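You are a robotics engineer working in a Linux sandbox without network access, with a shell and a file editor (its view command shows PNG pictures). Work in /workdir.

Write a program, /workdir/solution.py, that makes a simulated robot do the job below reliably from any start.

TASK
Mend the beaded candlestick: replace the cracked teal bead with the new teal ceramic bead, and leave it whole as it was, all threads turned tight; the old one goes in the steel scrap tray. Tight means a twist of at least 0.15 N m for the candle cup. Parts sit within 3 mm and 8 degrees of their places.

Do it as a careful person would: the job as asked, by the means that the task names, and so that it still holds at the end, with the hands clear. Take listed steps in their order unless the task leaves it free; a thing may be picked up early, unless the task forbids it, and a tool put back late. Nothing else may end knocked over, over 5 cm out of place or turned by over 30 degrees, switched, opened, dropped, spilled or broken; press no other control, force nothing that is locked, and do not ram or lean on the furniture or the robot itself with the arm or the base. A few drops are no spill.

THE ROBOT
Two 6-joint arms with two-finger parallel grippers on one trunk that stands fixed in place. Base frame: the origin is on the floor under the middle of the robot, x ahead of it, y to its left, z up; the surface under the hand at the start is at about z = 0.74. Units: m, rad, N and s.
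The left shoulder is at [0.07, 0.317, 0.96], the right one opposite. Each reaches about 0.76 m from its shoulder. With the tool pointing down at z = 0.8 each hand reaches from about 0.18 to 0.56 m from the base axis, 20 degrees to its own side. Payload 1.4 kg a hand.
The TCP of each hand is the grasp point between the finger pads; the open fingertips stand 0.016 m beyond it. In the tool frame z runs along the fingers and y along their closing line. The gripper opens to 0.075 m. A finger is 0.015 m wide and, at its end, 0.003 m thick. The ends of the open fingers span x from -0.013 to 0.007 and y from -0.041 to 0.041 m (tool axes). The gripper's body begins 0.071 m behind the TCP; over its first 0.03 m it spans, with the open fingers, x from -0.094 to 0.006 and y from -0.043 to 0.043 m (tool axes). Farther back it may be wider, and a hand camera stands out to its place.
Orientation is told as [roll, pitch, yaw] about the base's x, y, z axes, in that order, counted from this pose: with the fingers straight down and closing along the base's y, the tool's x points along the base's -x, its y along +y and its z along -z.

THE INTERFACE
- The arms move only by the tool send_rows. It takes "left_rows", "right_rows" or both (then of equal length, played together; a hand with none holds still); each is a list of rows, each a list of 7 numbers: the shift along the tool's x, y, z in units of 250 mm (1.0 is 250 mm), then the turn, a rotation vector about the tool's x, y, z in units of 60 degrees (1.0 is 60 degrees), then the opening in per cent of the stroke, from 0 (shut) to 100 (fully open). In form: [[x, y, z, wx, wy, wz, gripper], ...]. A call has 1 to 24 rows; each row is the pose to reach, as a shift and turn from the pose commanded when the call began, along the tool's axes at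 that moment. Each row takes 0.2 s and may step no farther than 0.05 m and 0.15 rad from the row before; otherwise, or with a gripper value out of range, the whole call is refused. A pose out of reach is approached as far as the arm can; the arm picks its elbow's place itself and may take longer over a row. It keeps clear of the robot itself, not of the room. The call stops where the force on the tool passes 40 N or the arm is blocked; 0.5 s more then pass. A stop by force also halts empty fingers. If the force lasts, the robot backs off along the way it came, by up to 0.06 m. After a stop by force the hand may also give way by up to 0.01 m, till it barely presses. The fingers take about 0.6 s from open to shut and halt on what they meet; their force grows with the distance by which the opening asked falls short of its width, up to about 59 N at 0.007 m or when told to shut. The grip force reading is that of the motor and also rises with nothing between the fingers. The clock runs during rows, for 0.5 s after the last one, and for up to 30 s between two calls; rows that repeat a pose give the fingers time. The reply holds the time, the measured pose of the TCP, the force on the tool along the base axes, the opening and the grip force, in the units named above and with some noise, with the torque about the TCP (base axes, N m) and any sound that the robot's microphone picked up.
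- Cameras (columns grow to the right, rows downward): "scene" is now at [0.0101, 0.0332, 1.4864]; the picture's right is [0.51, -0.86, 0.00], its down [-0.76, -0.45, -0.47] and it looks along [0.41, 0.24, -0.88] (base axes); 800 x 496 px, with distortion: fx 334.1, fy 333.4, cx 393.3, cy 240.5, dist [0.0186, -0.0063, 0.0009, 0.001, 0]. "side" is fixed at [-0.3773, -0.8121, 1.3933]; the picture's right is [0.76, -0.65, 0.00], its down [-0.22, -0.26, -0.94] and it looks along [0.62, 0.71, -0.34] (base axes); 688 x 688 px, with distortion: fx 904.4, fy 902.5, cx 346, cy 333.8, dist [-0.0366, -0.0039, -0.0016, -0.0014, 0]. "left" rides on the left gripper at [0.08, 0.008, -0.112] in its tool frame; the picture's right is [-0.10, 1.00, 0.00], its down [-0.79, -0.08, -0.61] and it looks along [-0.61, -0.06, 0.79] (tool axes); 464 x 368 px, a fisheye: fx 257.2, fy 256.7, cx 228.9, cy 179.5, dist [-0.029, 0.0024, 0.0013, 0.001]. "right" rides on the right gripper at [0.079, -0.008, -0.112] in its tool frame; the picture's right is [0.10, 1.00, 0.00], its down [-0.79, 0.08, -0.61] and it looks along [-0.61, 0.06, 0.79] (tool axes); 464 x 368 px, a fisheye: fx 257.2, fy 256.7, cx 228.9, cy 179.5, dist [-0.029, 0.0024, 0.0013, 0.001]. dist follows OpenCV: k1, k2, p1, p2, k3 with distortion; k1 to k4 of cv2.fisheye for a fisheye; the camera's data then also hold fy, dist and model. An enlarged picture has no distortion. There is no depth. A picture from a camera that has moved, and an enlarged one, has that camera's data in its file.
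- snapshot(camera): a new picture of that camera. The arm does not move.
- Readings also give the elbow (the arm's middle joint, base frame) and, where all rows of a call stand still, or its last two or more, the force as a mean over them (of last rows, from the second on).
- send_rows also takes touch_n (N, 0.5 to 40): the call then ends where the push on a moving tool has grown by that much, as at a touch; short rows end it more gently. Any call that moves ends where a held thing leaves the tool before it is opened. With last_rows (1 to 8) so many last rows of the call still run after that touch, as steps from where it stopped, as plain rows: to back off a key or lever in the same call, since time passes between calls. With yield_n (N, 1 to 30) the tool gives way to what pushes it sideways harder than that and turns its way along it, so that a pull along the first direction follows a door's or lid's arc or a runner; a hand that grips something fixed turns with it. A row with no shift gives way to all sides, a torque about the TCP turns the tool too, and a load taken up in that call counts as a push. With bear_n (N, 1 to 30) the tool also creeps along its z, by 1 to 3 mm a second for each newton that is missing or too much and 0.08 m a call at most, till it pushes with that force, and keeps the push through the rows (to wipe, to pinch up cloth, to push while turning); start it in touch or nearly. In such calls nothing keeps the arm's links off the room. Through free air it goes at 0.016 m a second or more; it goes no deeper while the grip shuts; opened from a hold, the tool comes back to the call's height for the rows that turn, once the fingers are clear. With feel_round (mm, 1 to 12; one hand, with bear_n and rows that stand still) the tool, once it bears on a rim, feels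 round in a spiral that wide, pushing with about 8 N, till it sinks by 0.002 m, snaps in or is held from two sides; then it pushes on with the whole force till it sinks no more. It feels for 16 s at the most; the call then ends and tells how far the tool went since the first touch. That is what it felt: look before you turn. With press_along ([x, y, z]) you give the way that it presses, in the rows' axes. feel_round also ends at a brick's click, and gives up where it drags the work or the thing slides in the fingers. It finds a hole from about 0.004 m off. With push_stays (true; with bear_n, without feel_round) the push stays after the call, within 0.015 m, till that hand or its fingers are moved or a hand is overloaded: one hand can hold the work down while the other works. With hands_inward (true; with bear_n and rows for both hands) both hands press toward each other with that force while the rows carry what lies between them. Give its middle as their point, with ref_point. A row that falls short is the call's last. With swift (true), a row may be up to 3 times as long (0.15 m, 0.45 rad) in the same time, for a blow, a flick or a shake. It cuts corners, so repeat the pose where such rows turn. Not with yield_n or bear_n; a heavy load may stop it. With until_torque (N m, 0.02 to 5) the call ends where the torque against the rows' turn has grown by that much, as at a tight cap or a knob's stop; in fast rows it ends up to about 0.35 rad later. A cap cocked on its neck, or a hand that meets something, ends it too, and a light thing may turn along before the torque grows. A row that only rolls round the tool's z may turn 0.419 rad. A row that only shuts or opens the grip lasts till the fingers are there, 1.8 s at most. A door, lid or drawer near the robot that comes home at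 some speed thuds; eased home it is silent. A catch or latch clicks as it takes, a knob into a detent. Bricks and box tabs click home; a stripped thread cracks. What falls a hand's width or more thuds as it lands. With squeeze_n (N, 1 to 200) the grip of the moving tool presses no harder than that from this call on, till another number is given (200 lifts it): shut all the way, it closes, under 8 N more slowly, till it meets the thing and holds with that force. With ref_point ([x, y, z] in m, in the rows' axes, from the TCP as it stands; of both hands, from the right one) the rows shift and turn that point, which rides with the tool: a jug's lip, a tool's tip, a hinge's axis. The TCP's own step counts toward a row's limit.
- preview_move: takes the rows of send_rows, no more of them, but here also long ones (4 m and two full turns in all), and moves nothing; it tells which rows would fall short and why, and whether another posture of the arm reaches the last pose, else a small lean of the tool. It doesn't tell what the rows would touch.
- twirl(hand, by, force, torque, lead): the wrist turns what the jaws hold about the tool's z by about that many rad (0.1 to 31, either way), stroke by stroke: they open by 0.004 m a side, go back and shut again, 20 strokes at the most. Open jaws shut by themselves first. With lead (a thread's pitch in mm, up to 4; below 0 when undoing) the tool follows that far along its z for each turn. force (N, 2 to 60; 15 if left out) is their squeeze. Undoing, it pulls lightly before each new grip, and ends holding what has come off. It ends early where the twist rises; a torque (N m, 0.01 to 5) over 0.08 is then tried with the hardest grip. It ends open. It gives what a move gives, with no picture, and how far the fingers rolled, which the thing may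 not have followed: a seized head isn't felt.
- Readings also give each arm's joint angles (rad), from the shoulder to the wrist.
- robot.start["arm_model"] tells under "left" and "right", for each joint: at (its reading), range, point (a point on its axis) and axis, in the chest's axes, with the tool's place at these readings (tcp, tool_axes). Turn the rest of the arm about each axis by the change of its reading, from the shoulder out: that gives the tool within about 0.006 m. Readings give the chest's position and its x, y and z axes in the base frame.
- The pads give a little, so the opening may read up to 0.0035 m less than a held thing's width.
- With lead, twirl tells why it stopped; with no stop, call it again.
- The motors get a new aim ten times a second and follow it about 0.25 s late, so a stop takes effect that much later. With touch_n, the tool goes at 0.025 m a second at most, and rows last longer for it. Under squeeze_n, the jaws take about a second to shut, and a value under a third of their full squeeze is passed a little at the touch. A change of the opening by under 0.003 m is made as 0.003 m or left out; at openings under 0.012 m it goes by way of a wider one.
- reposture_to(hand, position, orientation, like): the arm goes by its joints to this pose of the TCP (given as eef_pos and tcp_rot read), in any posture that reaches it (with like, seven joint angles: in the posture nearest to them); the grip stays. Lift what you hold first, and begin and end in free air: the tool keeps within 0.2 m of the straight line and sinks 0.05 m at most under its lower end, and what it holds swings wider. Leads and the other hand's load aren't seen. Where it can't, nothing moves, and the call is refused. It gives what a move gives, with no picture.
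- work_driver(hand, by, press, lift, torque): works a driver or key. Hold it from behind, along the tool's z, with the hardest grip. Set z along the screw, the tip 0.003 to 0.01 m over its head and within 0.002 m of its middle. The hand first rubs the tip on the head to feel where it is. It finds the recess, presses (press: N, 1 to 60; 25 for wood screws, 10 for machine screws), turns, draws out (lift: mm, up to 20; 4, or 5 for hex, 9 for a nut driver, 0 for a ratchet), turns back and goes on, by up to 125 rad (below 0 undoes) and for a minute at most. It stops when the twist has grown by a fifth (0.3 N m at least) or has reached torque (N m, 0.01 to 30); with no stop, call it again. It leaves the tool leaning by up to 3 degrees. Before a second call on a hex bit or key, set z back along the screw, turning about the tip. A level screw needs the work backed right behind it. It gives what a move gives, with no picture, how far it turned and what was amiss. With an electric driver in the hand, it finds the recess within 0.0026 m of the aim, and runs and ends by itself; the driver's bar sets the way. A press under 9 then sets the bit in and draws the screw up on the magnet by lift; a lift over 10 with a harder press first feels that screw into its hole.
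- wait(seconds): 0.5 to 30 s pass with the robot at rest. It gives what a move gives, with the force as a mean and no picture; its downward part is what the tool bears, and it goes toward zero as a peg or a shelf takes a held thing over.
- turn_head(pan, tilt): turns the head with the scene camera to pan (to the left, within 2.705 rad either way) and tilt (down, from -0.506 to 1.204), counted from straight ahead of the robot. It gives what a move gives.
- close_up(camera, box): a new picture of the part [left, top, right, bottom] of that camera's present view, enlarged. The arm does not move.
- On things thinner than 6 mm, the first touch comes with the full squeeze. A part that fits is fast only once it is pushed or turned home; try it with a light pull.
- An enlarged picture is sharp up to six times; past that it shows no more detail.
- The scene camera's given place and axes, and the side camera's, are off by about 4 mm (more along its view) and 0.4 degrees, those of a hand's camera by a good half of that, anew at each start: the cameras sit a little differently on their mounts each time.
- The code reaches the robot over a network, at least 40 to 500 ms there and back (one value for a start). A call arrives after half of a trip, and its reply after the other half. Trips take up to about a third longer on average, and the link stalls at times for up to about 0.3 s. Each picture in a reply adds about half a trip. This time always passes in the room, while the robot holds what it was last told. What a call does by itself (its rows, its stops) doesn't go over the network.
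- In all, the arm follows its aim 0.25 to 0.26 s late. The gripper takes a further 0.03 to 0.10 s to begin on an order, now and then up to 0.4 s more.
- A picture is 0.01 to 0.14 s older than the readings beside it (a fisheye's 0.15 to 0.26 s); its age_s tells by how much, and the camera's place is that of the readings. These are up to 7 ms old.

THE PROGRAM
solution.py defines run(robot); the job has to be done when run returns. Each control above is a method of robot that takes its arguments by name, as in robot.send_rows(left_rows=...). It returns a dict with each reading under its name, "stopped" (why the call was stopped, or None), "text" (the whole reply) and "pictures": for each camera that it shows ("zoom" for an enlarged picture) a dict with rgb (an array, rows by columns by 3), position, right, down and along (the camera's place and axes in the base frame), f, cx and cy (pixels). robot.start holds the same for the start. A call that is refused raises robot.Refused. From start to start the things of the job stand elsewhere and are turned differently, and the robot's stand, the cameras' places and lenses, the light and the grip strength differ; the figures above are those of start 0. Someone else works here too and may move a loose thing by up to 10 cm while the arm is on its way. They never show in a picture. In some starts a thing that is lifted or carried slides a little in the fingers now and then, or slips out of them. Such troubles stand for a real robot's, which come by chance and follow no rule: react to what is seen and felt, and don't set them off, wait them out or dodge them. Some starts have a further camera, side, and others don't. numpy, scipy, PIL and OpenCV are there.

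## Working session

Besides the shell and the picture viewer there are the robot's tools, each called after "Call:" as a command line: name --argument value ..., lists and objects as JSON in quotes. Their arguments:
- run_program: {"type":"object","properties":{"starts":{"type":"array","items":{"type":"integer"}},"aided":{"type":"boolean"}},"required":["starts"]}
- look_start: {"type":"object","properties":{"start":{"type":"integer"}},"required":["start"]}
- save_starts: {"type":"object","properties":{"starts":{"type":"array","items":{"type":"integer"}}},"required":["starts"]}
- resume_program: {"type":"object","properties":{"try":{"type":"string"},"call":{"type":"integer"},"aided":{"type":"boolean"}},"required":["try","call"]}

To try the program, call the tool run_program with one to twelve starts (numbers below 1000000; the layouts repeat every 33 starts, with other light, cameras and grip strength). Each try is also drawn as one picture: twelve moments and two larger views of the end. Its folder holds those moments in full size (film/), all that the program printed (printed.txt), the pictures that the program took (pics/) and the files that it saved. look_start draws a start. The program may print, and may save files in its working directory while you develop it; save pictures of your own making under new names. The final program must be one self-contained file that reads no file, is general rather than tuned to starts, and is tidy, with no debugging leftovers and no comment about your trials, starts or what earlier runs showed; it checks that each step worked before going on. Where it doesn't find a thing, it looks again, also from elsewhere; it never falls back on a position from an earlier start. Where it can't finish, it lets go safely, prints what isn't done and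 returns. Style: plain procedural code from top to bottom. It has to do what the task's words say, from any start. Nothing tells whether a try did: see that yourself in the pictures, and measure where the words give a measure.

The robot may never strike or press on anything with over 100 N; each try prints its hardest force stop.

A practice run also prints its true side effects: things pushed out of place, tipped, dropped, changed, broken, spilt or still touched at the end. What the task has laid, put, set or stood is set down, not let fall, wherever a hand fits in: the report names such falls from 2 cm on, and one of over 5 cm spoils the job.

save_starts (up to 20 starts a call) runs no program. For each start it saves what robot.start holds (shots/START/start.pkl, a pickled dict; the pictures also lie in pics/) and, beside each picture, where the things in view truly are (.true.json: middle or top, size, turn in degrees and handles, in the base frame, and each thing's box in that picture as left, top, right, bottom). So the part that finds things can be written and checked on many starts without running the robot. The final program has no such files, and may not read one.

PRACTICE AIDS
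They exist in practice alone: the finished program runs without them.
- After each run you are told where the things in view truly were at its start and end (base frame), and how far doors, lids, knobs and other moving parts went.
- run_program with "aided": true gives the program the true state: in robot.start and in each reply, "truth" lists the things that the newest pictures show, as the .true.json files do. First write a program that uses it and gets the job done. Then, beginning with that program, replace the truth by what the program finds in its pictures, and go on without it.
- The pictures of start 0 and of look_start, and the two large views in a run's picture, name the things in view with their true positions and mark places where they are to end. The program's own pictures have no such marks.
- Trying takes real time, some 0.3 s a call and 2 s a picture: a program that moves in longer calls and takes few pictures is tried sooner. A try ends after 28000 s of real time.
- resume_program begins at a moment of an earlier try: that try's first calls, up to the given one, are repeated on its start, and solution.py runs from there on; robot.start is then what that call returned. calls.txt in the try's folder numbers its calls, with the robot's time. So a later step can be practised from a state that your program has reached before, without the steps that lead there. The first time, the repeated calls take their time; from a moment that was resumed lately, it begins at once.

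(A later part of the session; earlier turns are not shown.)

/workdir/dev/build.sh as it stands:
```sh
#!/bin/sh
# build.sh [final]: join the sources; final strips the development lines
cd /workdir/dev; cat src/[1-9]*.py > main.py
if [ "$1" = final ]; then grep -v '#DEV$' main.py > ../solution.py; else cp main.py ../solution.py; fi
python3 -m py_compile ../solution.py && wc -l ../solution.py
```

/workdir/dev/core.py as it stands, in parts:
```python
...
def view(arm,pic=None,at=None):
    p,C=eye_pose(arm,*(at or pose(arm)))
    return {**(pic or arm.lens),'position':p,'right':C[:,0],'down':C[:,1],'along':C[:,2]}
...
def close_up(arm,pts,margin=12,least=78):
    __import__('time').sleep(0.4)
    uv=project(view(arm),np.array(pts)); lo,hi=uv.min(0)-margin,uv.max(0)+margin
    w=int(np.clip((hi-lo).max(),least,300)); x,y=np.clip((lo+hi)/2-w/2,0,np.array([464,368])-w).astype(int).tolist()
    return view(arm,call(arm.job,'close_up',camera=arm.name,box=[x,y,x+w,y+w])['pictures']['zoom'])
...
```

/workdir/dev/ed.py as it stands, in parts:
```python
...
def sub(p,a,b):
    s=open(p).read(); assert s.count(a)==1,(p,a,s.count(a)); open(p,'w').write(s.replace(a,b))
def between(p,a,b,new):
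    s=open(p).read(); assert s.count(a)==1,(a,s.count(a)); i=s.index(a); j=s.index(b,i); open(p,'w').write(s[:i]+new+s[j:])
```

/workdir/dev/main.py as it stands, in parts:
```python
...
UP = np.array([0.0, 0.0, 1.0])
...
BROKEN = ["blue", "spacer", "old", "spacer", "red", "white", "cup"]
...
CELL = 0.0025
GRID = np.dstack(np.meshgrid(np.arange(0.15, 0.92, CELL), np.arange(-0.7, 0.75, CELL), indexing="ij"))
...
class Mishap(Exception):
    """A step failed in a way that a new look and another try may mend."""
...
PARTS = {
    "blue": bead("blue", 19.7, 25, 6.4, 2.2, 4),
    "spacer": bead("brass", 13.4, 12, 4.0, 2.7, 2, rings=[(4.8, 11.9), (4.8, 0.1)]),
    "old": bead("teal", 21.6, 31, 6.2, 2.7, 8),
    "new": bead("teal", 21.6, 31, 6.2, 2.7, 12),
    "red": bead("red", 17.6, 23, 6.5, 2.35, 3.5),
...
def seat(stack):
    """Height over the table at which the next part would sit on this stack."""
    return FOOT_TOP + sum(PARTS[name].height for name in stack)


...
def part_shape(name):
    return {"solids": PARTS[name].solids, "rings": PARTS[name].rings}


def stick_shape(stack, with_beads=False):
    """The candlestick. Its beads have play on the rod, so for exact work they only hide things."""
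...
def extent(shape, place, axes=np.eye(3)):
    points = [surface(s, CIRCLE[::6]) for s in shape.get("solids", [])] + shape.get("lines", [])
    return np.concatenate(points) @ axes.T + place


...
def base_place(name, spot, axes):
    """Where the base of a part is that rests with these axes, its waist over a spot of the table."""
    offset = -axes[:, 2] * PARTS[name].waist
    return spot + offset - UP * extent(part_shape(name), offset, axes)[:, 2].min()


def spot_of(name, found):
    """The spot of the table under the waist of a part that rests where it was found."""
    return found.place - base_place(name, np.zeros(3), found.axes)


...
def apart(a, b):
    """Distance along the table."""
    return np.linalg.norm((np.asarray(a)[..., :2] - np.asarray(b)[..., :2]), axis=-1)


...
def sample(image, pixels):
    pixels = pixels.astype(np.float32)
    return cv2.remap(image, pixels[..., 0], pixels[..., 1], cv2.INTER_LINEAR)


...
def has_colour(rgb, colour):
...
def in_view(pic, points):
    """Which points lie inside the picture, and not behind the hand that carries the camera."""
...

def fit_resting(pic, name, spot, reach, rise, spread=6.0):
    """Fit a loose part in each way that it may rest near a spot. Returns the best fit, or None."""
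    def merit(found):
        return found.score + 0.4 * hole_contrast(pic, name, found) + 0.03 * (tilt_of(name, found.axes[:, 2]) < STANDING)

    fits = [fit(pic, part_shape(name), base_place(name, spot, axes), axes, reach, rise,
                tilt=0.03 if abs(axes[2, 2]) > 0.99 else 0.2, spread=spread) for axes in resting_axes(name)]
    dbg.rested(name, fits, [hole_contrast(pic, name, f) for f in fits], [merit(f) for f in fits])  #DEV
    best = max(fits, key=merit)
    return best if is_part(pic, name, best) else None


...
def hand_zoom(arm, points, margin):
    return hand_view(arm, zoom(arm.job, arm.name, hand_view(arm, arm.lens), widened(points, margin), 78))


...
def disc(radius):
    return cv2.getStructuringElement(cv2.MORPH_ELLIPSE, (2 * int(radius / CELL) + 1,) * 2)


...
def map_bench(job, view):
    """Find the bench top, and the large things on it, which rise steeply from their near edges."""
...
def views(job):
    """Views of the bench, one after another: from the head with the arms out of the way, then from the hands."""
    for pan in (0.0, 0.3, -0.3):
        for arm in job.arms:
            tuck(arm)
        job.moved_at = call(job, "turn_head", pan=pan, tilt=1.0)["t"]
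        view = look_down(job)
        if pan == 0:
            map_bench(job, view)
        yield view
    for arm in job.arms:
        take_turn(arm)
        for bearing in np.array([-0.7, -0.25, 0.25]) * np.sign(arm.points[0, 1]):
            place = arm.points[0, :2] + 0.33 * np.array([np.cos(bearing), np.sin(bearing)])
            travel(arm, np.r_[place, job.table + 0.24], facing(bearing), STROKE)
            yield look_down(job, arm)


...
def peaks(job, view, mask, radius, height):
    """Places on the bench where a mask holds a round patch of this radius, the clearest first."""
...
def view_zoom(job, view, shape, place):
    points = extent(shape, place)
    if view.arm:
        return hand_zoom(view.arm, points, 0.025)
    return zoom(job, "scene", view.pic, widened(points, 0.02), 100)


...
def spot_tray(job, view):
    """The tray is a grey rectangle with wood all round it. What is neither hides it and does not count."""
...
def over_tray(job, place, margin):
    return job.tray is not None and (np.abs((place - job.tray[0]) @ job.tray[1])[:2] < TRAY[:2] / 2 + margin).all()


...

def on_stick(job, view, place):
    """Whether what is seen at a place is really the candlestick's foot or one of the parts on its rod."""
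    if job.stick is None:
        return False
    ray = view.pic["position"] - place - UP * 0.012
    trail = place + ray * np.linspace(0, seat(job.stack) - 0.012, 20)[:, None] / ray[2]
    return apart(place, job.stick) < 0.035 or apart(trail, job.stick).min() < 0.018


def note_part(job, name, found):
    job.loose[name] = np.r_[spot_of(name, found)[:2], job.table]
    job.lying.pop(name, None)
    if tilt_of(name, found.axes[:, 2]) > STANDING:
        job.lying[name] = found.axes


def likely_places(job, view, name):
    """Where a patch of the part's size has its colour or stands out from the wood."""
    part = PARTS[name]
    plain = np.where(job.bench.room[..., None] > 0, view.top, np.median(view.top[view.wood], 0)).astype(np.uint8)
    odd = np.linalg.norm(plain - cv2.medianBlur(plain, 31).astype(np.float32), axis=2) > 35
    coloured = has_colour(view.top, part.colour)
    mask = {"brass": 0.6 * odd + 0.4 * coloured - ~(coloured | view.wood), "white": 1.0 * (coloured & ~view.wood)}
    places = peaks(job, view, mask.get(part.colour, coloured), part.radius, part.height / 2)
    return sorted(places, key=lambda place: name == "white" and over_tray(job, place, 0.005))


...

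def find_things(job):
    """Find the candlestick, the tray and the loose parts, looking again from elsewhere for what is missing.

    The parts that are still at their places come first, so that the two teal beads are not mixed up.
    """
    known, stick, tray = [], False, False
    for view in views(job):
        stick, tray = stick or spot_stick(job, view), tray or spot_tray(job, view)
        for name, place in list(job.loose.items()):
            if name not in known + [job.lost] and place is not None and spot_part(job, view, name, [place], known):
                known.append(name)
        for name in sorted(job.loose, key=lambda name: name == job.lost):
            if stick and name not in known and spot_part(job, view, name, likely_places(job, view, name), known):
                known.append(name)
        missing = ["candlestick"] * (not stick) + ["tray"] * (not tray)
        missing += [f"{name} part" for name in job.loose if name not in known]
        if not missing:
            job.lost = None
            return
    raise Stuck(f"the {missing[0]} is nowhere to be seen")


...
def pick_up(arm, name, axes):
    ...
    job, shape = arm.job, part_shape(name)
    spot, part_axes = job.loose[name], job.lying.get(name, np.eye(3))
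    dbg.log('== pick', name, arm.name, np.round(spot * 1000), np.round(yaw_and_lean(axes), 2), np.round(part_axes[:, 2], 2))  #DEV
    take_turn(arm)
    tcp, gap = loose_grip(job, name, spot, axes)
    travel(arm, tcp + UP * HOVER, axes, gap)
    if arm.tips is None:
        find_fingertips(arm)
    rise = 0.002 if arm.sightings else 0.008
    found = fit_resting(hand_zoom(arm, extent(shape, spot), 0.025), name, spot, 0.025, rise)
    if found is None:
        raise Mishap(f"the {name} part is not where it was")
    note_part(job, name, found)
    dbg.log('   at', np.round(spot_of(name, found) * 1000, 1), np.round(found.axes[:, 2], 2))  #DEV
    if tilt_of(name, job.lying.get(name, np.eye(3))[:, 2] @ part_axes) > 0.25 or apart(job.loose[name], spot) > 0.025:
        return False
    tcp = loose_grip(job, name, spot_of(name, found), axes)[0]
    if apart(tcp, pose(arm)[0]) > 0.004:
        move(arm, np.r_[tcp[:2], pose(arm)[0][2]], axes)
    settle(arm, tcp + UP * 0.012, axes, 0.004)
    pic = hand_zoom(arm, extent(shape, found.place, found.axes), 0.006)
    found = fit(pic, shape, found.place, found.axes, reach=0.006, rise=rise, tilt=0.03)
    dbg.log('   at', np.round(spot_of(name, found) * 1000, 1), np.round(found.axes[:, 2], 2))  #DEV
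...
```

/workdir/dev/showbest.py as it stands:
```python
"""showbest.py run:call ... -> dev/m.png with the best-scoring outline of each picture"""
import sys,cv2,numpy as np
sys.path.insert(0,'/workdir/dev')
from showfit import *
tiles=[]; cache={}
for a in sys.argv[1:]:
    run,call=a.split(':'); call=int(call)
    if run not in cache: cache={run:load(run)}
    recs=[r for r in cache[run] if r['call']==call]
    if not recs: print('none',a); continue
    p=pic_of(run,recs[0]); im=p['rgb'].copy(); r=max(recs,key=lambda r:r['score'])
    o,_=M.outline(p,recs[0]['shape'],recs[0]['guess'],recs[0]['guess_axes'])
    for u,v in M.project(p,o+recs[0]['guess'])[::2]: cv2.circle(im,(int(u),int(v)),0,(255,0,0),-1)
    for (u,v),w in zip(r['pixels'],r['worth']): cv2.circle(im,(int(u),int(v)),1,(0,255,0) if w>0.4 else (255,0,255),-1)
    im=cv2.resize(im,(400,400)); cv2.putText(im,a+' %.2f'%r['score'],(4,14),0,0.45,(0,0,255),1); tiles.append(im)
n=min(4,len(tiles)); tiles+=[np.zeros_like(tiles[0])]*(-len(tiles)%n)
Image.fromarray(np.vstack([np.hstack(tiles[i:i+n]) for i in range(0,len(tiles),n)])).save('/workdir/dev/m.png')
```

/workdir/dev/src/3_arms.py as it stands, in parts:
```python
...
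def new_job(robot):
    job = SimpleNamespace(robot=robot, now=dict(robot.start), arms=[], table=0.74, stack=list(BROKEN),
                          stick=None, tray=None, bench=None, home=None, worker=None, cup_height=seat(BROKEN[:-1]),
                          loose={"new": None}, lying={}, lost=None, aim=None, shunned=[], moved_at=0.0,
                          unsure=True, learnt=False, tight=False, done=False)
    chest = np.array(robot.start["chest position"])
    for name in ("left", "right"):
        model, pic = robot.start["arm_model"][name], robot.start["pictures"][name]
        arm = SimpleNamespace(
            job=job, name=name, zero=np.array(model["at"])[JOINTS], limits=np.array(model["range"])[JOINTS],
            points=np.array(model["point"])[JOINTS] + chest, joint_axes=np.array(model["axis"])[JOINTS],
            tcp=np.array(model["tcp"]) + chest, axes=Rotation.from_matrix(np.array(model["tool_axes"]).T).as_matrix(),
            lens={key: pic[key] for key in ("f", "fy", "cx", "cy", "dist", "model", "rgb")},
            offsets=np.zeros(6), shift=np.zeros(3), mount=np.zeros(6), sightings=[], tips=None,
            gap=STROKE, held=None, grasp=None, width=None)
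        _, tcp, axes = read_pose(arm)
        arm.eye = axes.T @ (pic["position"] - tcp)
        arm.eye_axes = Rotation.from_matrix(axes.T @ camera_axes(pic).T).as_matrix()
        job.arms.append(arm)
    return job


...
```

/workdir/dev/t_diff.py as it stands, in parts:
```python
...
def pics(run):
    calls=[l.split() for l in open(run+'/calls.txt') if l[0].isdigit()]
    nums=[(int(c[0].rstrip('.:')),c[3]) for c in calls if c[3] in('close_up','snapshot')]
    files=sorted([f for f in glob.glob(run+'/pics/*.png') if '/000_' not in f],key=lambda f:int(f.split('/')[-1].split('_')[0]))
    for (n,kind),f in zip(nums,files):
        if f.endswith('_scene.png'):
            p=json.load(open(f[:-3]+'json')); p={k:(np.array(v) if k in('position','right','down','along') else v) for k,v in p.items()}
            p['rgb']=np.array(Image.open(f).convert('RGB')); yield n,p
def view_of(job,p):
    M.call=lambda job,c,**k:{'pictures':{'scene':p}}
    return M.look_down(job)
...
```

View /workdir/dev/m.png

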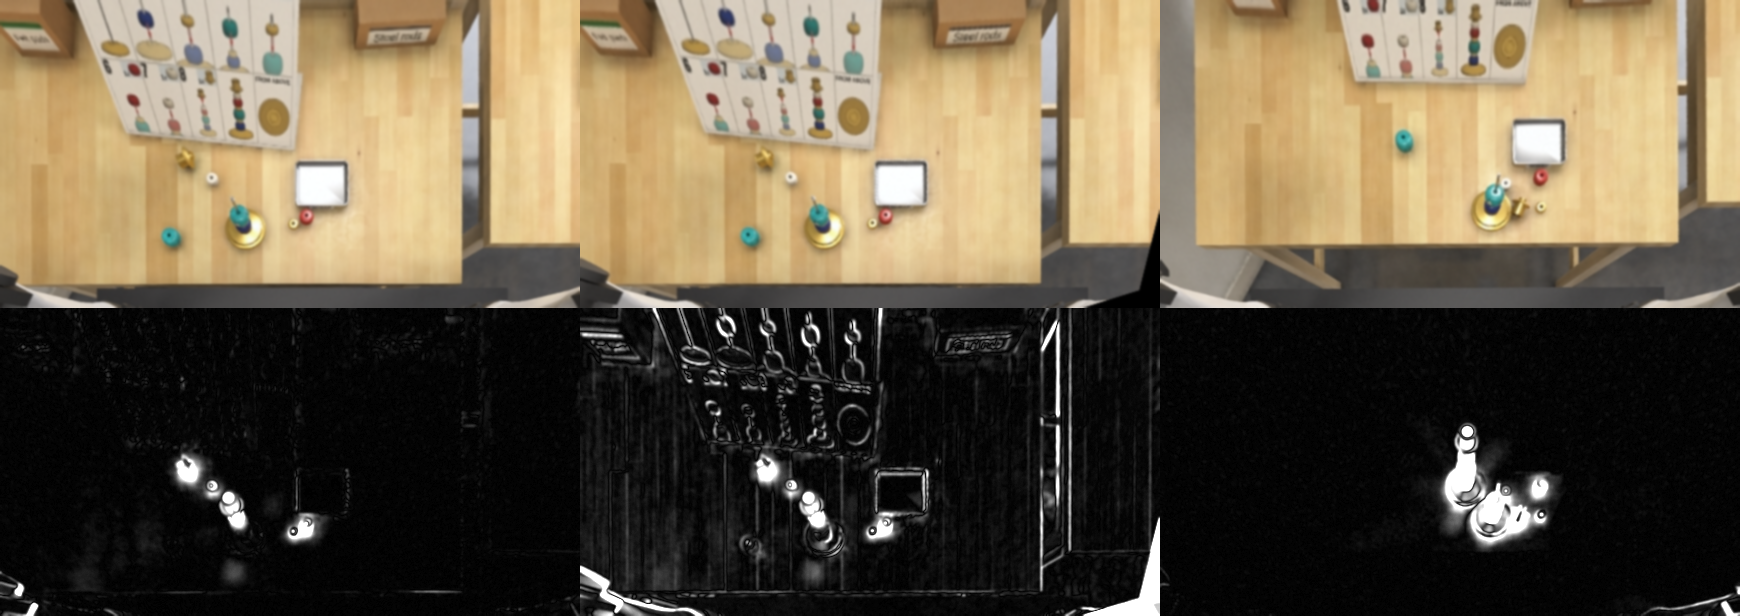

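```bash
cd /workdir; cp -r dev/src dev/src_v4; cat > /tmp/e1.py <<'EOF'
import sys; sys.path.insert(0,'/workdir/dev')
from ed import *
between(B,'def on_stick(','def note_part(','''def cells_of(job, view, points):
    """The grid cells, as columns and rows, in which these points are seen."""
    eye = view.pic["position"]
    seen = eye[:2] + (points[:, :2] - eye[:2]) * (eye[2] - job.table) / (eye[2] - points[:, 2:])
    return (seen - GRID[0, 0])[:, ::-1] / CELL


def silhouettes(job, view, known):
    """The cells that show the candlestick or one of the known loose parts."""
    mask, things = np.zeros(GRID.shape[:2], np.uint8), []
    if job.stick is not None:
        things = [extent({"solids": [solid]}, job.stick) for solid in stick_shape(job.stack, with_beads=True)["solids"]]
    for name in known:
        axes = job.lying.get(name, np.eye(3))
        things.append(extent(part_shape(name), base_place(name, job.loose[name], axes), axes))
    for points in things:
        cv2.fillConvexPoly(mask, cv2.convexHull(np.int32(np.round(cells_of(job, view, points)))), 1)
    return mask


''')
between(B,'def likely_places(','def find_things(','''def likely_places(job, view, name, known):
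    """Where a patch of the part's size has its colour. Brass, which is much like the wood, has to stand out too."""
    part, mask = PARTS[name], has_colour(view.top, PARTS[name].colour)
    if part.colour == "white":
        mask &= ~view.wood
    if part.colour == "brass":
        plain = np.where(job.bench.room[..., None] > 0, view.top, np.median(view.top[view.wood], 0)).astype(np.uint8)
        grounds = [cv2.medianBlur(plain, 31)] + [job.first_view.top] * (view.arm is None)
        odd = np.min([np.linalg.norm(plain - ground.astype(np.float32), axis=2) for ground in grounds], 0)
        mask = np.minimum(odd / 40, 1) * (mask + 0.5 * (view.wood & ~mask))
    in_reach = np.min([apart(GRID, arm.points[0]) for arm in job.arms], 0) < 0.72
    mask = mask * in_reach * (cv2.dilate(silhouettes(job, view, known), disc(0.005)) == 0)
    places = peaks(job, view, mask, part.radius, part.height / 2)
    return sorted(places, key=lambda place: name == "white" and over_tray(job, place, 0.005))


def spot_part(job, view, name, guesses, known, least):
    """Look closely at each guess for a loose part, and note the first that fits so well."""
    taken = silhouettes(job, view, known)

    def free(spot):
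        return sample(taken, cells_of(job, view, (spot + UP * PARTS[name].waist)[None])[None])[0, 0] == 0

    for guess in [guess for guess in guesses if free(guess) and in_view(view.pic, guess[None])[0]][:6]:
        found = fit_resting(view_zoom(job, view, part_shape(name), guess), name, guess, 0.015, 0.003, 4)
        dbg.log('spot', name, np.round(guess * 1000), len(guesses), found and np.round(spot_of(name, found) * 1000, 1))  #DEV
        if found and found.score > least and free(spot_of(name, found)):
            note_part(job, name, found)
            return True
    return False


''')
sub(B,'''            if name not in known + [job.lost] and place is not None and spot_part(job, view, name, [place], known):
                known.append(name)
        for name in sorted(job.loose, key=lambda name: name == job.lost):
            if stick and name not in known and spot_part(job, view, name, likely_places(job, view, name), known):
                known.append(name)
''','''            if name not in known + [job.lost] and place is not None and spot_part(job, view, name, [place], known, 0.4):
                known.append(name)
        for name in sorted(job.loose, key=lambda name: name == job.lost):
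            if stick and name not in known:
                known += [name] * spot_part(job, view, name, likely_places(job, view, name, known), known, 0.5)
''')
sub(B,'''        if pan == 0:
            map_bench(job, view)
''','''        if pan == 0:
            job.first_view = job.first_view or view
            map_bench(job, view)
''')
sub(A,"stick=None, tray=None, bench=None, home=None, worker=None, cup_height=seat(BROKEN[:-1]),\n                          loose=","stick=None, tray=None, bench=None, first_view=None, home=None, worker=None,\n                          cup_height=seat(BROKEN[:-1]), loose=")
sub(V,"def fit_resting(pic, name, spot, reach, rise, spread=6.0):","def fit_resting(pic, name, spot, reach, rise, spread):")
EOF
cat dev/ed.py; python3 /tmp/e1.py; sed -n 1,10p dev/src/3_arms.py; grep -a -h "is new score" runs/02[0-3]*/log.txt | awk '{print $4}' | sort | uniq -c | head -20; grep -a -h "TRUE" runs/023_start4/log.txt | awk '{print $2,$3,$4}' | sort | uniq -c | sort -k2 | awk '{print $2,$3}' | uniq
```

```text
H,V,A,B,S=['/workdir/dev/src/%s.py'%n for n in('1_head','2_vision','3_arms','4_bench','5_steps')]
def sub(p,a,b):
    s=open(p).read(); assert s.count(a)==1,(p,a,s.count(a)); open(p,'w').write(s.replace(a,b))
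def between(p,a,b,new):
    s=open(p).read(); assert s.count(a)==1,(a,s.count(a)); i=s.index(a); j=s.index(b,i); open(p,'w').write(s[:i]+new+s[j:])
# ---------------------------------------------------------------- the arms

def new_job(robot):
    job = SimpleNamespace(robot=robot, now=dict(robot.start), arms=[], table=0.74, stack=list(BROKEN),
                          stick=None, tray=None, bench=None, first_view=None, home=None, worker=None,
                          cup_height=seat(BROKEN[:-1]), loose={"new": None}, lying={}, lost=None, aim=None, shunned=[], moved_at=0.0,
                          unsure=True, learnt=False, tight=False, done=False)
    chest = np.array(robot.start["chest position"])
    for name in ("left", "right"):
        model, pic = robot.start["arm_model"][name], robot.start["pictures"][name]
      1 0.04
      1 0.13
      1 0.41
      1 0.45
      1 0.49
      1 0.52
      2 0.57
      2 0.60
      1 0.61
      2 0.62
      3 0.63
      4 0.64
      2 0.65
      2 0.67
      1 0.68
      4 0.69
      6 0.70
      6 0.71
      8 0.72
     13 0.73
blue ceramic
brass spacer
candle cup
candlestick foot
cracked teal
leaflet [0.647
pack of
red melon
steel scrap
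teal ceramic
white ceramic
```

```bash
cd /workdir; cat > /tmp/e2.py <<'EOF'
import sys; sys.path.insert(0,'/workdir/dev')
from ed import *
sub(A,'''                          cup_height=seat(BROKEN[:-1]), loose={"new": None}, lying={}, lost=None, aim=None, shunned=[], moved_at=0.0,
                          unsure=True, learnt=False, tight=False, done=False)''','''                          cup_height=seat(BROKEN[:-1]), loose={"new": None}, lying={}, lost=None, aim=None,
                          shunned=[], moved_at=0.0, unsure=True, learnt=False, tight=False, done=False)''')
sub(S,'''    rise = 0.002 if arm.sightings else 0.008
    found = fit_resting(hand_zoom(arm, extent(shape, spot), 0.025), name, spot, 0.025, rise)
    if found is None:
        raise Mishap(f"the {name} part is not where it was")
''','''    rise = 0.002 if arm.sightings else 0.008
    found = fit_resting(hand_zoom(arm, extent(shape, spot), 0.025), name, spot, 0.025, rise, 6)
    found = found or fit_resting(hand_zoom(arm, extent(shape, spot), 0.03), name, spot, 0.03, 0.008, 20)
    if found is None:
        job.lost = name
        raise Mishap(f"the {name} part is not where it was")
''')
EOF
python3 /tmp/e2.py; sh dev/build.sh
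cat > dev/t_cand.py <<'EOF'
import sys,re,types,numpy as np,cv2
sys.path.insert(0,'/workdir/dev')
import main as M, dbg
from t_diff import pics, view_of
from PIL import Image
NAMES={'candle cup':'cup','cracked teal':'old','teal ceramic':'new','red melon':'red','white ceramic':'white','brass spacer hi':'spacer','candlestick foot':'foot'}
def truth(run):
    out=[];n=0
    for l in open(run+'/log.txt',errors='ignore'):
        m=re.match(r'\s+#(\d+) ',l)
        if m: n=int(m.group(1))
        m=re.match(r'\s+TRUE (.*?) \[(.*?)\] tilt (\S+)',l)
        if m:
            for k,v in NAMES.items():
                if m.group(1).startswith(k): out.append((n,v,np.array(m.group(2).split(),float),float(m.group(3))))
    return out
dbg.log=lambda *a:None
tiles=[]
for run in sys.argv[1:]:
    T=truth(run); job=types.SimpleNamespace(table=.74,moved_at=0,now={'t':9},first_view=None,lying={},tray=None,arms=[types.SimpleNamespace(points=np.array([[.06,s*.3,0]])) for s in(-1,1)])
    seen=set()
    for i,(n,p) in enumerate(pics(run)):
        v=view_of(job,p)
        if i==0: job.first_view=v; M.map_bench(job,v); M.spot_tray(job,v); continue
        st={}
        for k,name,c,tilt in T:
            if k<n: st[name]=c
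        job.stick=np.r_[st.pop('foot')[:2],.74]
        job.loose={k:np.r_[c[:2],.74] for k,c in st.items() if c[2]<.77}
        job.stack=[k for k in M.BROKEN]; job.stack=M.BROKEN[:7-sum(k!='new' for k in job.loose)]
        key=(round(float(np.arctan2(p['along'][1],p['along'][0])),1),)+tuple(np.round(np.concatenate(list(job.loose.values())),2))
        if key in seen: continue
        seen.add(key); res=[]
        for name in job.loose:
            known=[k for k in job.loose if k!=name]
            c=M.likely_places(job,v,name,known); d=[M.apart(x,job.loose[name]) for x in c]
            r=[k for k,x in enumerate(d) if x<.016]
            res.append('%s %s/%d'%(name,r[0] if r else 'X',len(c)))
        print(run,n,key[0],' | '.join(res))
EOF
python3 dev/t_cand.py runs/023_*
```

```text
1598 ../solution.py
runs/023_start0 114 0.0 new 0/1 | cup X/3
runs/023_start0 133 0.0 new 0/1 | white 0/17 | cup X/3
runs/023_start0 156 0.0 new 0/3 | red 0/1 | white 0/12 | cup X/2
runs/023_start0 177 0.0 new 0/1 | spacer 0/10 | red 0/1 | white 1/14 | cup X/2
runs/023_start0 199 0.0 new 0/3 | spacer 0/9 | red 0/1 | white 0/16 | cup X/2 | old 0/3
runs/023_start0 261 0.0 spacer 0/9 | red 0/1 | white 0/17 | cup X/2 | old 0/2
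runs/023_start27 127 -0.0 new 0/2 | cup 0/2
runs/023_start27 147 -0.0 new 0/1 | white X/15 | cup 0/2
runs/023_start27 169 -0.0 new 0/1 | red 0/1 | white 0/18 | cup 0/3
runs/023_start27 192 -0.0 new 0/1 | spacer 0/8 | red 0/1 | white 0/17 | cup 0/3
runs/023_start27 216 -0.0 new 0/2 | spacer 0/11 | red 0/1 | white 0/16 | cup 0/4 | old 0/4
runs/023_start27 225 0.3 new 0/2 | spacer 0/26 | red 0/1 | white 0/14 | cup 0/6 | old 0/3
runs/023_start27 229 -0.3 new 0/4 | spacer 0/16 | red 0/1 | white 0/14 | cup 0/5 | old X/2
runs/023_start4 102 -0.0 new 0/3 | cup 0/1
runs/023_start4 112 0.3 new 0/1 | cup 0/3
runs/023_start4 128 -0.0 new 0/3 | white 0/17 | cup 0/2
runs/023_start4 142 0.3 new 0/1 | white 1/16 | cup 0/5
runs/023_start4 162 -0.0 new 0/3 | red 0/1 | white 0/17 | cup 0/4
runs/023_start4 175 0.3 new 0/3 | red 0/1 | white 1/14 | cup 0/3
runs/023_start4 192 -0.0 new 0/3 | spacer 0/7 | red 0/1 | white 0/15 | cup 0/3
runs/023_start4 211 0.3 new 0/1 | spacer 0/18 | red 0/1 | white 1/17 | cup 0/3
runs/023_start4 226 -0.3 new 0/3 | spacer 0/24 | red 0/1 | white 0/16 | cup 0/9
runs/023_start4 261 -0.0 new 0/1 | spacer 0/10 | red 0/1 | white 0/17 | cup 0/4 | old 0/1
runs/023_start4 282 0.3 new 0/1 | spacer 0/21 | red 0/1 | white 0/15 | cup 0/2 | old 0/1
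runs/023_start4 334 0.0 spacer 0/9 | red 0/1 | white 0/15 | cup 0/4 | old 0/4
runs/023_start4 348 0.3 spacer 0/19 | red 0/1 | white 1/15 | cup 0/3 | old 0/2
runs/023_start4 357 -0.3 spacer 0/29 | red 0/1 | white 0/16 | cup 0/7 | old 0/3
runs/023_start4 451 0.0 cup 0/1 | old 0/1
runs/023_start4 462 0.3 cup 0/3 | old 0/1
runs/023_start4 523 0.0 cup 0/1 | old 0/3
runs/023_start4 683 0.0 old 0/3
runs/023_start5 116 -0.0 new 0/1 | cup 0/2
runs/023_start5 135 -0.0 new 0/1 | white 1/10 | cup 0/2
runs/023_start5 155 -0.0 new 0/1 | red 0/1 | white 2/12 | cup 0/2
runs/023_start5 176 -0.0 new 0/1 | spacer 0/8 | red 0/1 | white 1/12 | cup 0/3
runs/023_start5 201 -0.0 new 0/1 | spacer 0/10 | red 0/1 | white 2/14 | cup 0/4 | old 0/1
runs/023_start5 248 -0.0 new 0/1 | spacer 0/10 | red 0/1 | white 2/11 | cup 0/4 | old 0/1
runs/023_start5 360 -0.0 white 0/12 | cup 0/2 | old 0/1
runs/023_start5 631 -0.0 old 0/1
```

```bash
cd /workdir; grep -a -n "TRUE candle cup\|^spot cup" runs/023_start0/log.txt | head -20; grep -a -n "TRUE white\|^spot white" runs/023_start27/log.txt | head;  python3 dev/t_diff.py 023_start0:1,4 023_start27:2 >/dev/null
```

```text
9:      TRUE candle cup [0.467 0.384 0.902] tilt 0 yaw -48.0
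40:      TRUE candle cup [0.433 0.37  0.902] tilt 0 yaw -49.0
69:      TRUE candle cup [0.433 0.37  0.902] tilt 0 yaw 158.0
80:      TRUE candle cup [0.433 0.37  0.903] tilt 0 yaw 5.0
91:      TRUE candle cup [0.433 0.369 0.904] tilt 0 yaw -149.0
102:      TRUE candle cup [0.433 0.369 0.904] tilt 0 yaw 57.0
113:      TRUE candle cup [0.433 0.369 0.905] tilt 0 yaw -97.0
124:      TRUE candle cup [0.433 0.369 0.905] tilt 0 yaw 108.0
135:      TRUE candle cup [0.433 0.369 0.906] tilt 0 yaw -47.0
146:      TRUE candle cup [0.433 0.369 0.906] tilt 0 yaw 160.0
157:      TRUE candle cup [0.433 0.369 0.907] tilt 0 yaw 5.0
168:      TRUE candle cup [0.433 0.369 0.908] tilt 0 yaw -148.0
177:      TRUE candle cup [0.432 0.368 0.913] tilt 0 yaw 58.0
192:      TRUE candle cup [0.436 0.617 0.76 ] tilt 38 yaw -10.0
201:spot cup [442. 634. 739.] 32 [432.8 628.8 739.7]
234:spot cup [433. 629. 739.] 1 [432.7 628.8 739.7]
278:spot cup [433. 629. 739.] 1 [432.7 628.8 739.7]
316:spot cup [433. 629. 739.] 1 [432.7 628.8 739.7]
356:spot cup [433. 629. 739.] 1 [432.7 628.7 739.7]
470:spot cup [433. 629. 739.] 1 [432.7 628.7 739.7]
10:      TRUE white ceramic bead [ 0.458 -0.021  0.874] tilt 0 yaw -124.0
43:      TRUE white ceramic bead [ 0.379 -0.083  0.874] tilt 0 yaw -125.0
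242:      TRUE white ceramic bead [ 0.44  -0.119  0.749] tilt 0 yaw -124.0
254:spot white [ 455. -116.  741.] 18 None
257:spot white [299. -20. 741.] 18 None
260:spot white [ 907. -393.  741.] 18 [ 919.4 -392.7  740.8]
295:spot white [ 919. -393.  741.] 1 None
298:spot white [ 455. -114.  741.] 19 [ 448.  -115.5  740.7]
337:spot white [ 448. -116.  741.] 1 [ 447.4 -115.6  740.8]
371:      TRUE white ceramic bead [ 0.446 -0.079  0.749] tilt 0 yaw -101.0
```

View /workdir/dev/m.png

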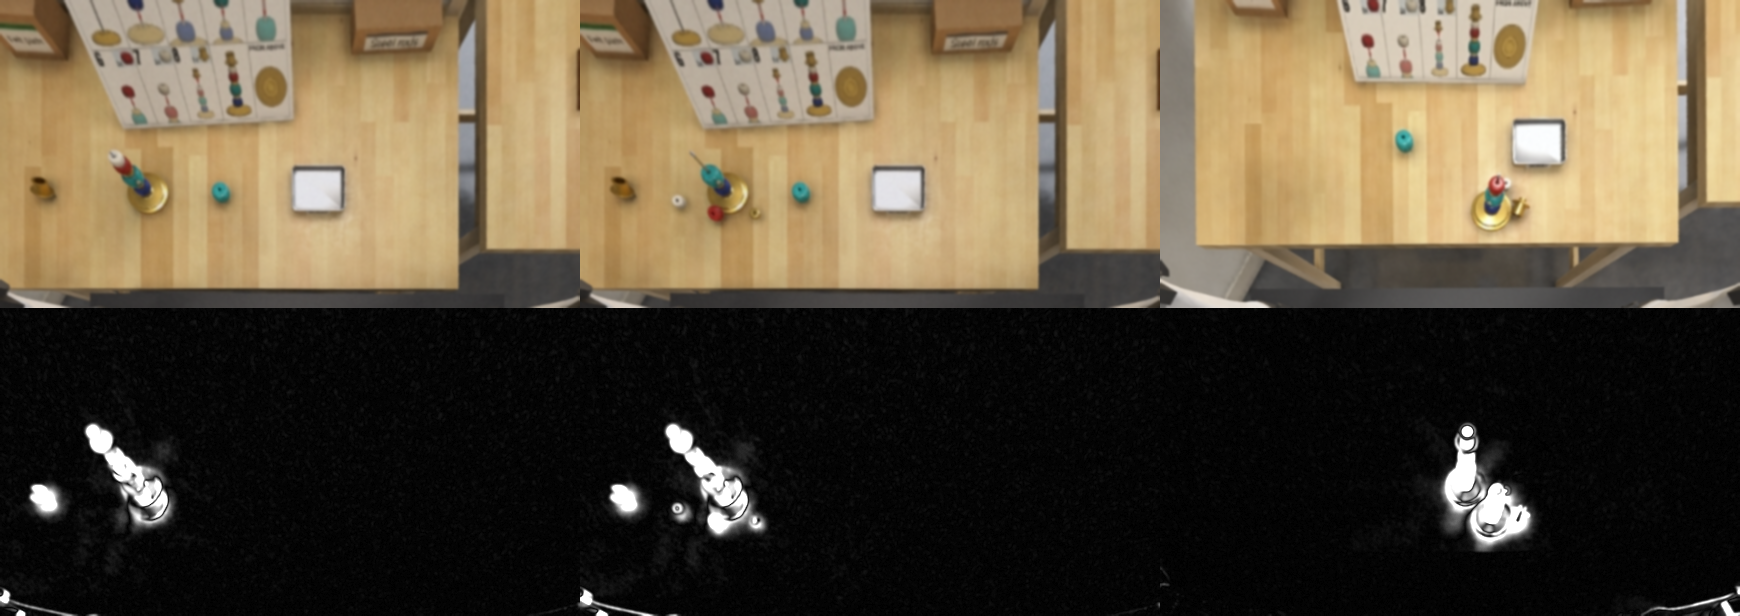

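```bash
cd /workdir; sed -n 640,712p runs/023_start5/log.txt | cut -c1-260; grep -a -n "calib" runs/023_start5/log.txt | cut -c1-200
```

```text
   is red score 0.71 colour 0.99
   stick [420.  185.1 739.8] 0.66
   over [ 0.1 -0.2  5.9]
    #349 t627 l p[416.8 187.2 904.7] e[-0.7 -0.6  0.1] a0.2 y-46 F[-5  2 -1] Tz-0.03 g33.2/34   
      TRUE red melon bead [0.42  0.176 0.897] tilt 180 yaw -94.0
   held red [-3.9  0.  18.8] was [-3.8  0.  18.8] tilt [-1.6  0.9]
   is red score 0.74 colour 0.97
   stick [419.8 185.5 739.9] 0.67
   over [-0.4 -0.9 -8. ]
    #351 t630 l p[416.8 188.1 865.6] e[-0.4 -0.   0.9] a0.5 y-46 F[ 3 -1 -1] Tz0.01 g33.2/33   
    #352 t631 l p[417.1 188.5 861.1] e[-0.1  0.3  0.4] a0.1 y-46 F[ 5 -2  3] Tz0.00 g33.2/34   
    #353 t632 l p[416.6 189.1 860.1] e[-0.5  0.6 -1. ] a0.4 y-46 F[-2  1  0] Tz0.00 g47.1/0   
    #354 t633 l p[415.8 188.4 929.4] e[-1.4  0.2 -0.3] a0.2 y-46 F[-3  1 -2] Tz0.00 g47.1/0   
      TRUE red melon bead [0.42  0.177 0.853] tilt 180 yaw -94.0
   stick [419.4 185.5 740.2] 0.67
   top red [ -0.29  -0.12 101.7 ] expected 102.0
   is red score 0.67 colour 0.92
== pick white left [627. 284. 740.] [-0.03  0.45] [0. 0. 1.]
    #356 t638 l p[620.7 283.2 815.2] e[-0.9 -1.2 -4. ] a1.7 y-2 F[ 8 -1 -1] Tz0.01 g47.1/0   
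   rests white [-0.    1.    0.05] s0.24 h0.00 | [ 0.53  0.85 -0.04] s0.20 h0.00 | [0.87 0.49 0.  ] s0.18 h0.01 | [ 1.   -0.01 -0.03] s0.15 h0.00 || up s0.10 h0.01
   is white score 0.24 colour 0.63
!! MISHAP the white part is not where it was
    #358 t644 l p[148.3 529.4 988.4] e[ -1.6  -0.6 -11.4] a2.2 y0 F[1 2 1] Tz0.02 g47.1/0   
survey real 659 cpu 51
spot stick [417.9 179.7 743.3] 0.60 0.66 4
spot tray [587.1 -48.7 739.7] 90.0 0.98
   rests cup [ 0.    0.01 -1.  ] s0.53 h0.00 | [-0.37 -0.58  0.73] s0.30 h0.00 | [0.04 0.57 0.82] s0.27 h0.00 | [-0.59  0.03  0.81] s0.27 h0.00 || up s0.20 h0.00
   is cup score 0.53 colour 0.82
spot cup [388. 364. 740.] 1 [387.7 364.1 739.6]
   rests white [-0. -0.  1.] s0.71 h0.50 | [ 0.87  0.48 -0.05] s0.70 h0.00 | [ 1.    0.01 -0.01] s0.57 h0.00 | [-0.88  0.47  0.01] s0.51 h0.00 || up s0.71 h0.50
   is white score 0.71 colour 0.95
spot white [627. 284. 740.] 1 [626.6 284.3 739.8]
   rests old [0. 0. 1.] s0.65 h0.50 | [ 1.   -0.04 -0.05] s0.66 h0.00 | [-0.89  0.45  0.03] s0.57 h0.00 | [ 0.87  0.49 -0.03] s0.49 h0.00 || up s0.65 h0.50
   is old score 0.65 colour 0.99
spot old [593. -48. 742.] 1 [594.8 -50.7 742. ]
== pick white left [627. 284. 740.] [-0.43  0.45] [0. 0. 1.]
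    #365 t656 l p[609.5 284.2 811.4] e[-12.6  -2.1  -7.8] a2.3 y-25 F[ 9 -1 -1] Tz0.00 g47.1/0   
   rests white [-0.1   0.99  0.09] s0.31 h0.00 | [0.87 0.5  0.  ] s0.19 h0.26 | [ 0.48  0.88 -0.03] s0.23 h0.01 | [-0.87  0.49  0.  ] s0.21 h0.00 || up s0.13 h0.00
   is white score 0.31 colour 0.84
!! MISHAP the white part is not where it was
    #367 t662 l p[154.2 531.3 992.9] e[ 4.3  1.3 -6.8] a1.9 y-0 F[-1 -3 -2] Tz-0.01 g47.1/0   
survey real 677 cpu 55
spot stick [417.9 179.7 743.3] 0.60 0.66 4
spot tray [587.1 -48.7 739.7] 90.0 0.98
   rests cup [ 0.    0.01 -1.  ] s0.54 h0.00 | [-0.38 -0.57  0.73] s0.30 h0.00 | [-0.04  0.96 -0.29] s0.28 h0.00 | [0.03 0.57 0.82] s0.28 h0.00 || up s0.20 h0.00
   is cup score 0.54 colour 0.82
spot cup [388. 364. 740.] 1 [387.7 364.1 739.6]
   rests white [-0. -0.  1.] s0.71 h0.50 | [ 0.87  0.48 -0.05] s0.70 h0.00 | [ 1.    0.   -0.01] s0.58 h0.00 | [-0.88  0.47  0.01] s0.51 h0.00 || up s0.71 h0.50
   is white score 0.71 colour 0.95
spot white [627. 284. 740.] 1 [626.6 284.3 739.8]
   rests old [0. 0. 1.] s0.64 h0.50 | [ 1.   -0.05 -0.04] s0.67 h0.00 | [-0.89  0.45  0.03] s0.57 h0.00 | [ 0.88  0.48 -0.03] s0.52 h0.00 || up s0.64 h0.50
   is old score 0.64 colour 0.99
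spot old [595. -51. 740.] 1 [596.6 -50.9 739.9]
== pick white left [627. 284. 740.] [0.37 0.6 ] [0. 0. 1.]
    #374 t675 l p[618.5 279.1 815. ] e[-2.  -2.8 -4.1] a0.4 y21 F[1 0 1] Tz0.01 g47.1/0   
   rests white [-0.01 -0.    1.  ] s0.59 h0.50 | [ 0.55  0.83 -0.14] s0.43 h0.00 | [ 1.   -0.04 -0.01] s0.39 h0.00 | [0.9  0.45 0.  ] s0.39 h0.00 || up s0.59 h0.50
   is white score 0.59 colour 1.00
   at [628.7 286.8 741.2] [-0.01 -0.    1.  ]
    #376 t677 l p[623.  284.7 816.6] e[0.3 0.3 1.6] a0.1 y21 F[1 0 0] Tz-0.01 g47.1/0   
    #377 t678 l p[623.2 285.4 774.1] e[0.5 1.  1.5] a0.2 y21 F[ 4 -1  0] Tz0.03 g47.1/0   
   at [627.7 288.4 741.5] [-0.04 -0.01  1.  ]
   is white score 0.56 colour 0.85
    #379 t680 l p[621.4 285.  760. ] e[-0.2 -1.  -0.9] a0.1 y21 F[0 0 0] Tz-0.05 g47.1/0   
    #380 t681 l p[621.4 284.9 758.5] e[-0.1 -0.1 -1.5] a0.1 y21 F[-1  0  0] Tz-0.04 g27.0/36 {'squeeze_n': 40}  
== set white left [480. 305. 740.] [0.01 0.6 ]
    #381 t686 l p[472.4 304.8 819.4] e[-1.1 -0.1  0.3] a0.2 y1 F[-2  1  1] Tz-0.02 g26.7/34   
      TRUE white ceramic bead [0.481 0.297 0.812] tilt 0 yaw -109.0
   held white [ 1.4 -0.2 20.7] was [ 3.2  0.9 18.1] tilt [-4.2  0.4]
   is white score 0.69 colour 0.67
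    #383 t688 l p[470.  306.2 765.2] e[-0.2  1.3 -0.9] a0.1 y1 F[0 0 3] Tz0.03 g26.7/34   
    #384 t689 l p[469.8 304.9 758.4] e[-0.4 -0.   1.3] a0.1 y1 F[0 0 1] Tz-0.02 g26.7/34   
    #385 t690 l p[470.1 305.2 757.9] e[ 0.3  0.3 -0.5] a0.2 y1 F[1 0 0] Tz-0.01 g39.7/0   
    #386 t692 l p[470.  303.8 807. ] e[-0.2 -1.1 -1.1] a0.1 y1 F[-1  1 -2] Tz-0.02 g39.7/0   
23:calib [0. 0. 0. 0. 0. 0.] [-0.9  1.6  5. ] [-0.02  0.03 -0.01] [447.3 182.2 740. ] rms 0.41
54:calib [-0.   -0.22 -0.21 -4.59 -0.78  0.01] [-0.8  1.6  5.1] [-0.01 -0.03 -0.01] [442.4 176.6 739.2] rms 0.64
57:calib [-0.   -0.19 -0.21 -4.6  -0.14  4.27] [-0.7  1.9  5.2] [ 0.21 -0.11 -0.03] [442.1 175.3 738.9] rms 0.77
60:calib [-0.   -0.32 -0.2  -4.53 -0.19  4.7 ] [-0.5  1.8  5.2] [ 0.14 -0.1  -0.03] [441.6 174.5 739.7] rms 0.77
435:calib [0. 0. 0. 0. 0. 0.] [0.3 0.1 2.9] [ 0.    0.03 -0.  ] [417.9 179.7 739.7] rms 0.23
```

```bash
cd /workdir; ls runs/023_start5 runs/023_start5/film; sed -n 354,376p runs/023_start5/calls.txt; grep -a "TRUE leaflet" runs/023_start5/log.txt; python3 dev/showbest.py 023_start5:357 023_start5:366 023_start5:375 023_start5:211
```

```text
runs/023_start5:
calls.txt
film
film.png
fits.pkl
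log.txt
map116.png
map135.png
map155.png
map176.png
map201.png
map215.png
map248.png
map360.png
map369.png
map4.png
map631.png
pics
printed.txt
solution.py

runs/023_start5/film:
00_0s.png
01_49s.png
02_93s.png
03_156s.png
04_229s.png
05_333s.png
06_404s.png
07_584s.png
08_664s.png
09_826s.png
10_967s.png
11_1099s.png
354 633.3 s send_rows
355 633.9 s close_up
356 638.0 s send_rows
357 638.6 s close_up
358 643.8 s send_rows
359 645.0 s turn_head
360 645.6 s snapshot
361 646.6 s close_up
362 647.9 s close_up
363 649.9 s close_up
364 651.0 s close_up
365 656.5 s send_rows
366 657.1 s close_up
367 662.3 s send_rows
368 663.5 s turn_head
369 664.0 s snapshot
370 665.1 s close_up
371 666.4 s close_up
372 668.4 s close_up
373 669.3 s close_up
374 675.0 s send_rows
375 675.6 s close_up
376 676.9 s send_rows
      TRUE leaflet [0.835 0.267 0.873] tilt 0 yaw -101.0
```

View /workdir/dev/m.png

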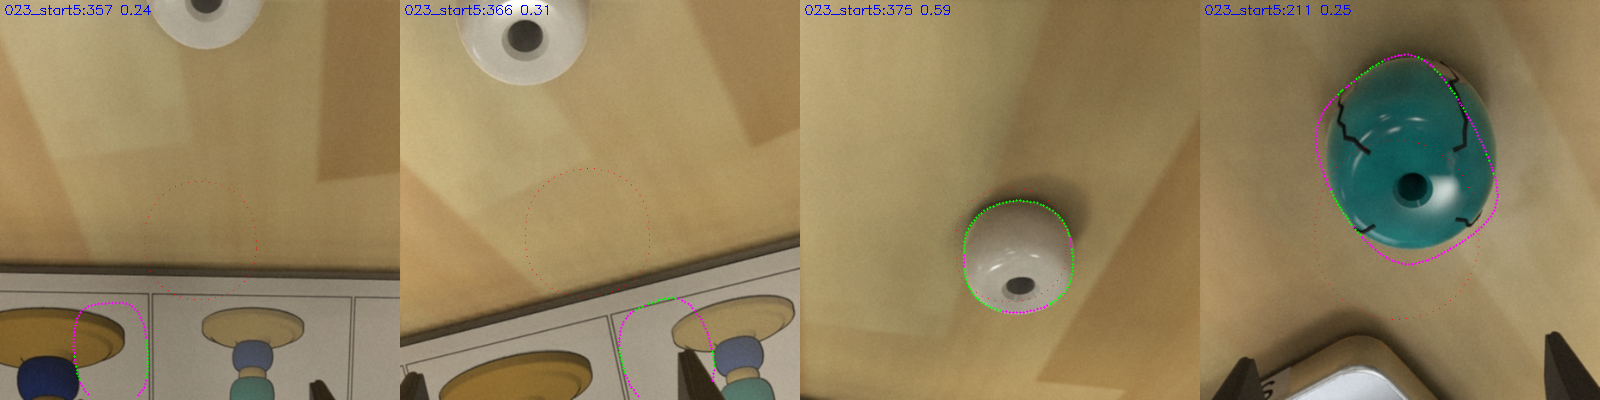

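```bash
cd /workdir; cp solution.py /tmp/sol_keep.py; cat > solution.py <<'EOF'
import numpy as np, time
from PIL import Image
def run(robot):
    np.set_printoptions(suppress=True,precision=4,linewidth=200)
    s=robot.start
    def show(r):
        print(r['t'],r['left_eef_pos'],r['left_tcp_rot'],r['left_joint angles'],r['left_wrist_force'],r['left_elbow'])
    show(s)
    for k in range(3):
        r=robot.snapshot(camera='left'); show(r); p=r['pictures']['left']; print(p['position'],p['along'],p.get('age_s'))
    r=robot.close_up(camera='scene',box=[150,60,400,310]); show(r)
    r=robot.wait(seconds=2); show(r)
    r=robot.snapshot(camera='left'); show(r)
EOF
cat runs/023_start5/pics/$(ls runs/023_start5/pics | grep json | sed -n 5p) | head -c 600
```

```text
{"position": [0.0243, -0.0001, 1.4917], "right": [-0.0004, -1.0, 0.0], "down": [-0.8417, 0.0003, -0.5399], "along": [0.5399, -0.0002, -0.8417], "f": 343.1, "cx": 393.3, "cy": 240.5, "fy": 342.4, "dist": [0.0186, -0.0063, 0.0009, 0.001, 0], "model": "radial", "age_s": 0.014}
```

Call:
resume_program --try "023_start5" --call 356 --aided true

```text
start 5: the program crashed; ended at 638 s after 1 calls; force stops 0; side effects: none; picture: runs/024_start5/film.png
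truly, at the start (base frame, m): candlestick foot middle [0.451, 0.18, 0.817], turned -99.0 degrees; blue ceramic bead middle [0.451, 0.18, 0.774], turned -99.0 degrees; brass spacer middle [0.451, 0.18, 0.793], turned -99.0 degrees; teal ceramic bead middle [0.494, 0.386, 0.755], turned 157.0 degrees; brass spacer middle [0.451, 0.18, 0.836], turned -99.0 degrees; red melon bead middle [0.451, 0.18, 0.853], turned -99.0 degrees; white ceramic bead middle [0.451, 0.18, 0.874], turned -99.0 degrees; candle cup middle [0.451, 0.18, 0.902], turned -99.0 degrees; cracked teal bead middle [0.451, 0.18, 0.814], turned -99.0 degrees; w scrap tray top [0.59, -0.05, 0.744], turned -90.0 degrees; steel scrap tray middle [0.59, -0.05, 0.75], turned -90.0 degrees
truly, at the end (base frame, m): candlestick foot middle [0.421, 0.177, 0.817], turned -96.0 degrees; blue ceramic bead middle [0.421, 0.177, 0.774], turned -96.0 degrees; brass spacer middle [0.421, 0.177, 0.793], turned -96.0 degrees; teal ceramic bead middle [0.42, 0.177, 0.814], turned 10.0 degrees; brass spacer middle [0.421, 0.178, 0.836], turned 108.0 degrees; red melon bead middle [0.42, 0.177, 0.853], turned -94.0 degrees; white ceramic bead middle [0.626, 0.28, 0.749], turned -96.0 degrees; candle cup middle [0.389, 0.359, 0.759], turned 54.0 degrees; cracked teal bead middle [0.592, -0.052, 0.759], turned 35.0 degrees; w scrap tray top [0.59, -0.05, 0.744], turned -90.0 degrees; leaflet middle [0.835, 0.267, 0.873], turned -101.0 degrees; steel scrap tray middle [0.59, -0.05, 0.75], turned -90.0 degrees
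638.0 [0.6205, 0.2761, 0.8073] [0.028, -0.332, -0.113] [0.049, 1.264, 0.0, 0.511, 1.033, 1.58, -0.059] [8.0, -0.6, -1.9] [0.3311, 0.2859, 1.0399]
Traceback (most recent call last):
  File "solution.py", line 10, in run
    r=robot.snapshot(camera='left'); show(r); p=r['pictures']['left']; print(p['position'],p['along'],p.get('age_s'))
                                     ~~~~^^^
  File "solution.py", line 7, in show
    print(r['t'],r['left_eef_pos'],r['left_tcp_rot'],r['left_joint angles'],r['left_wrist_force'],r['left_elbow'])
          ~^^^^^
KeyError: 't'
```

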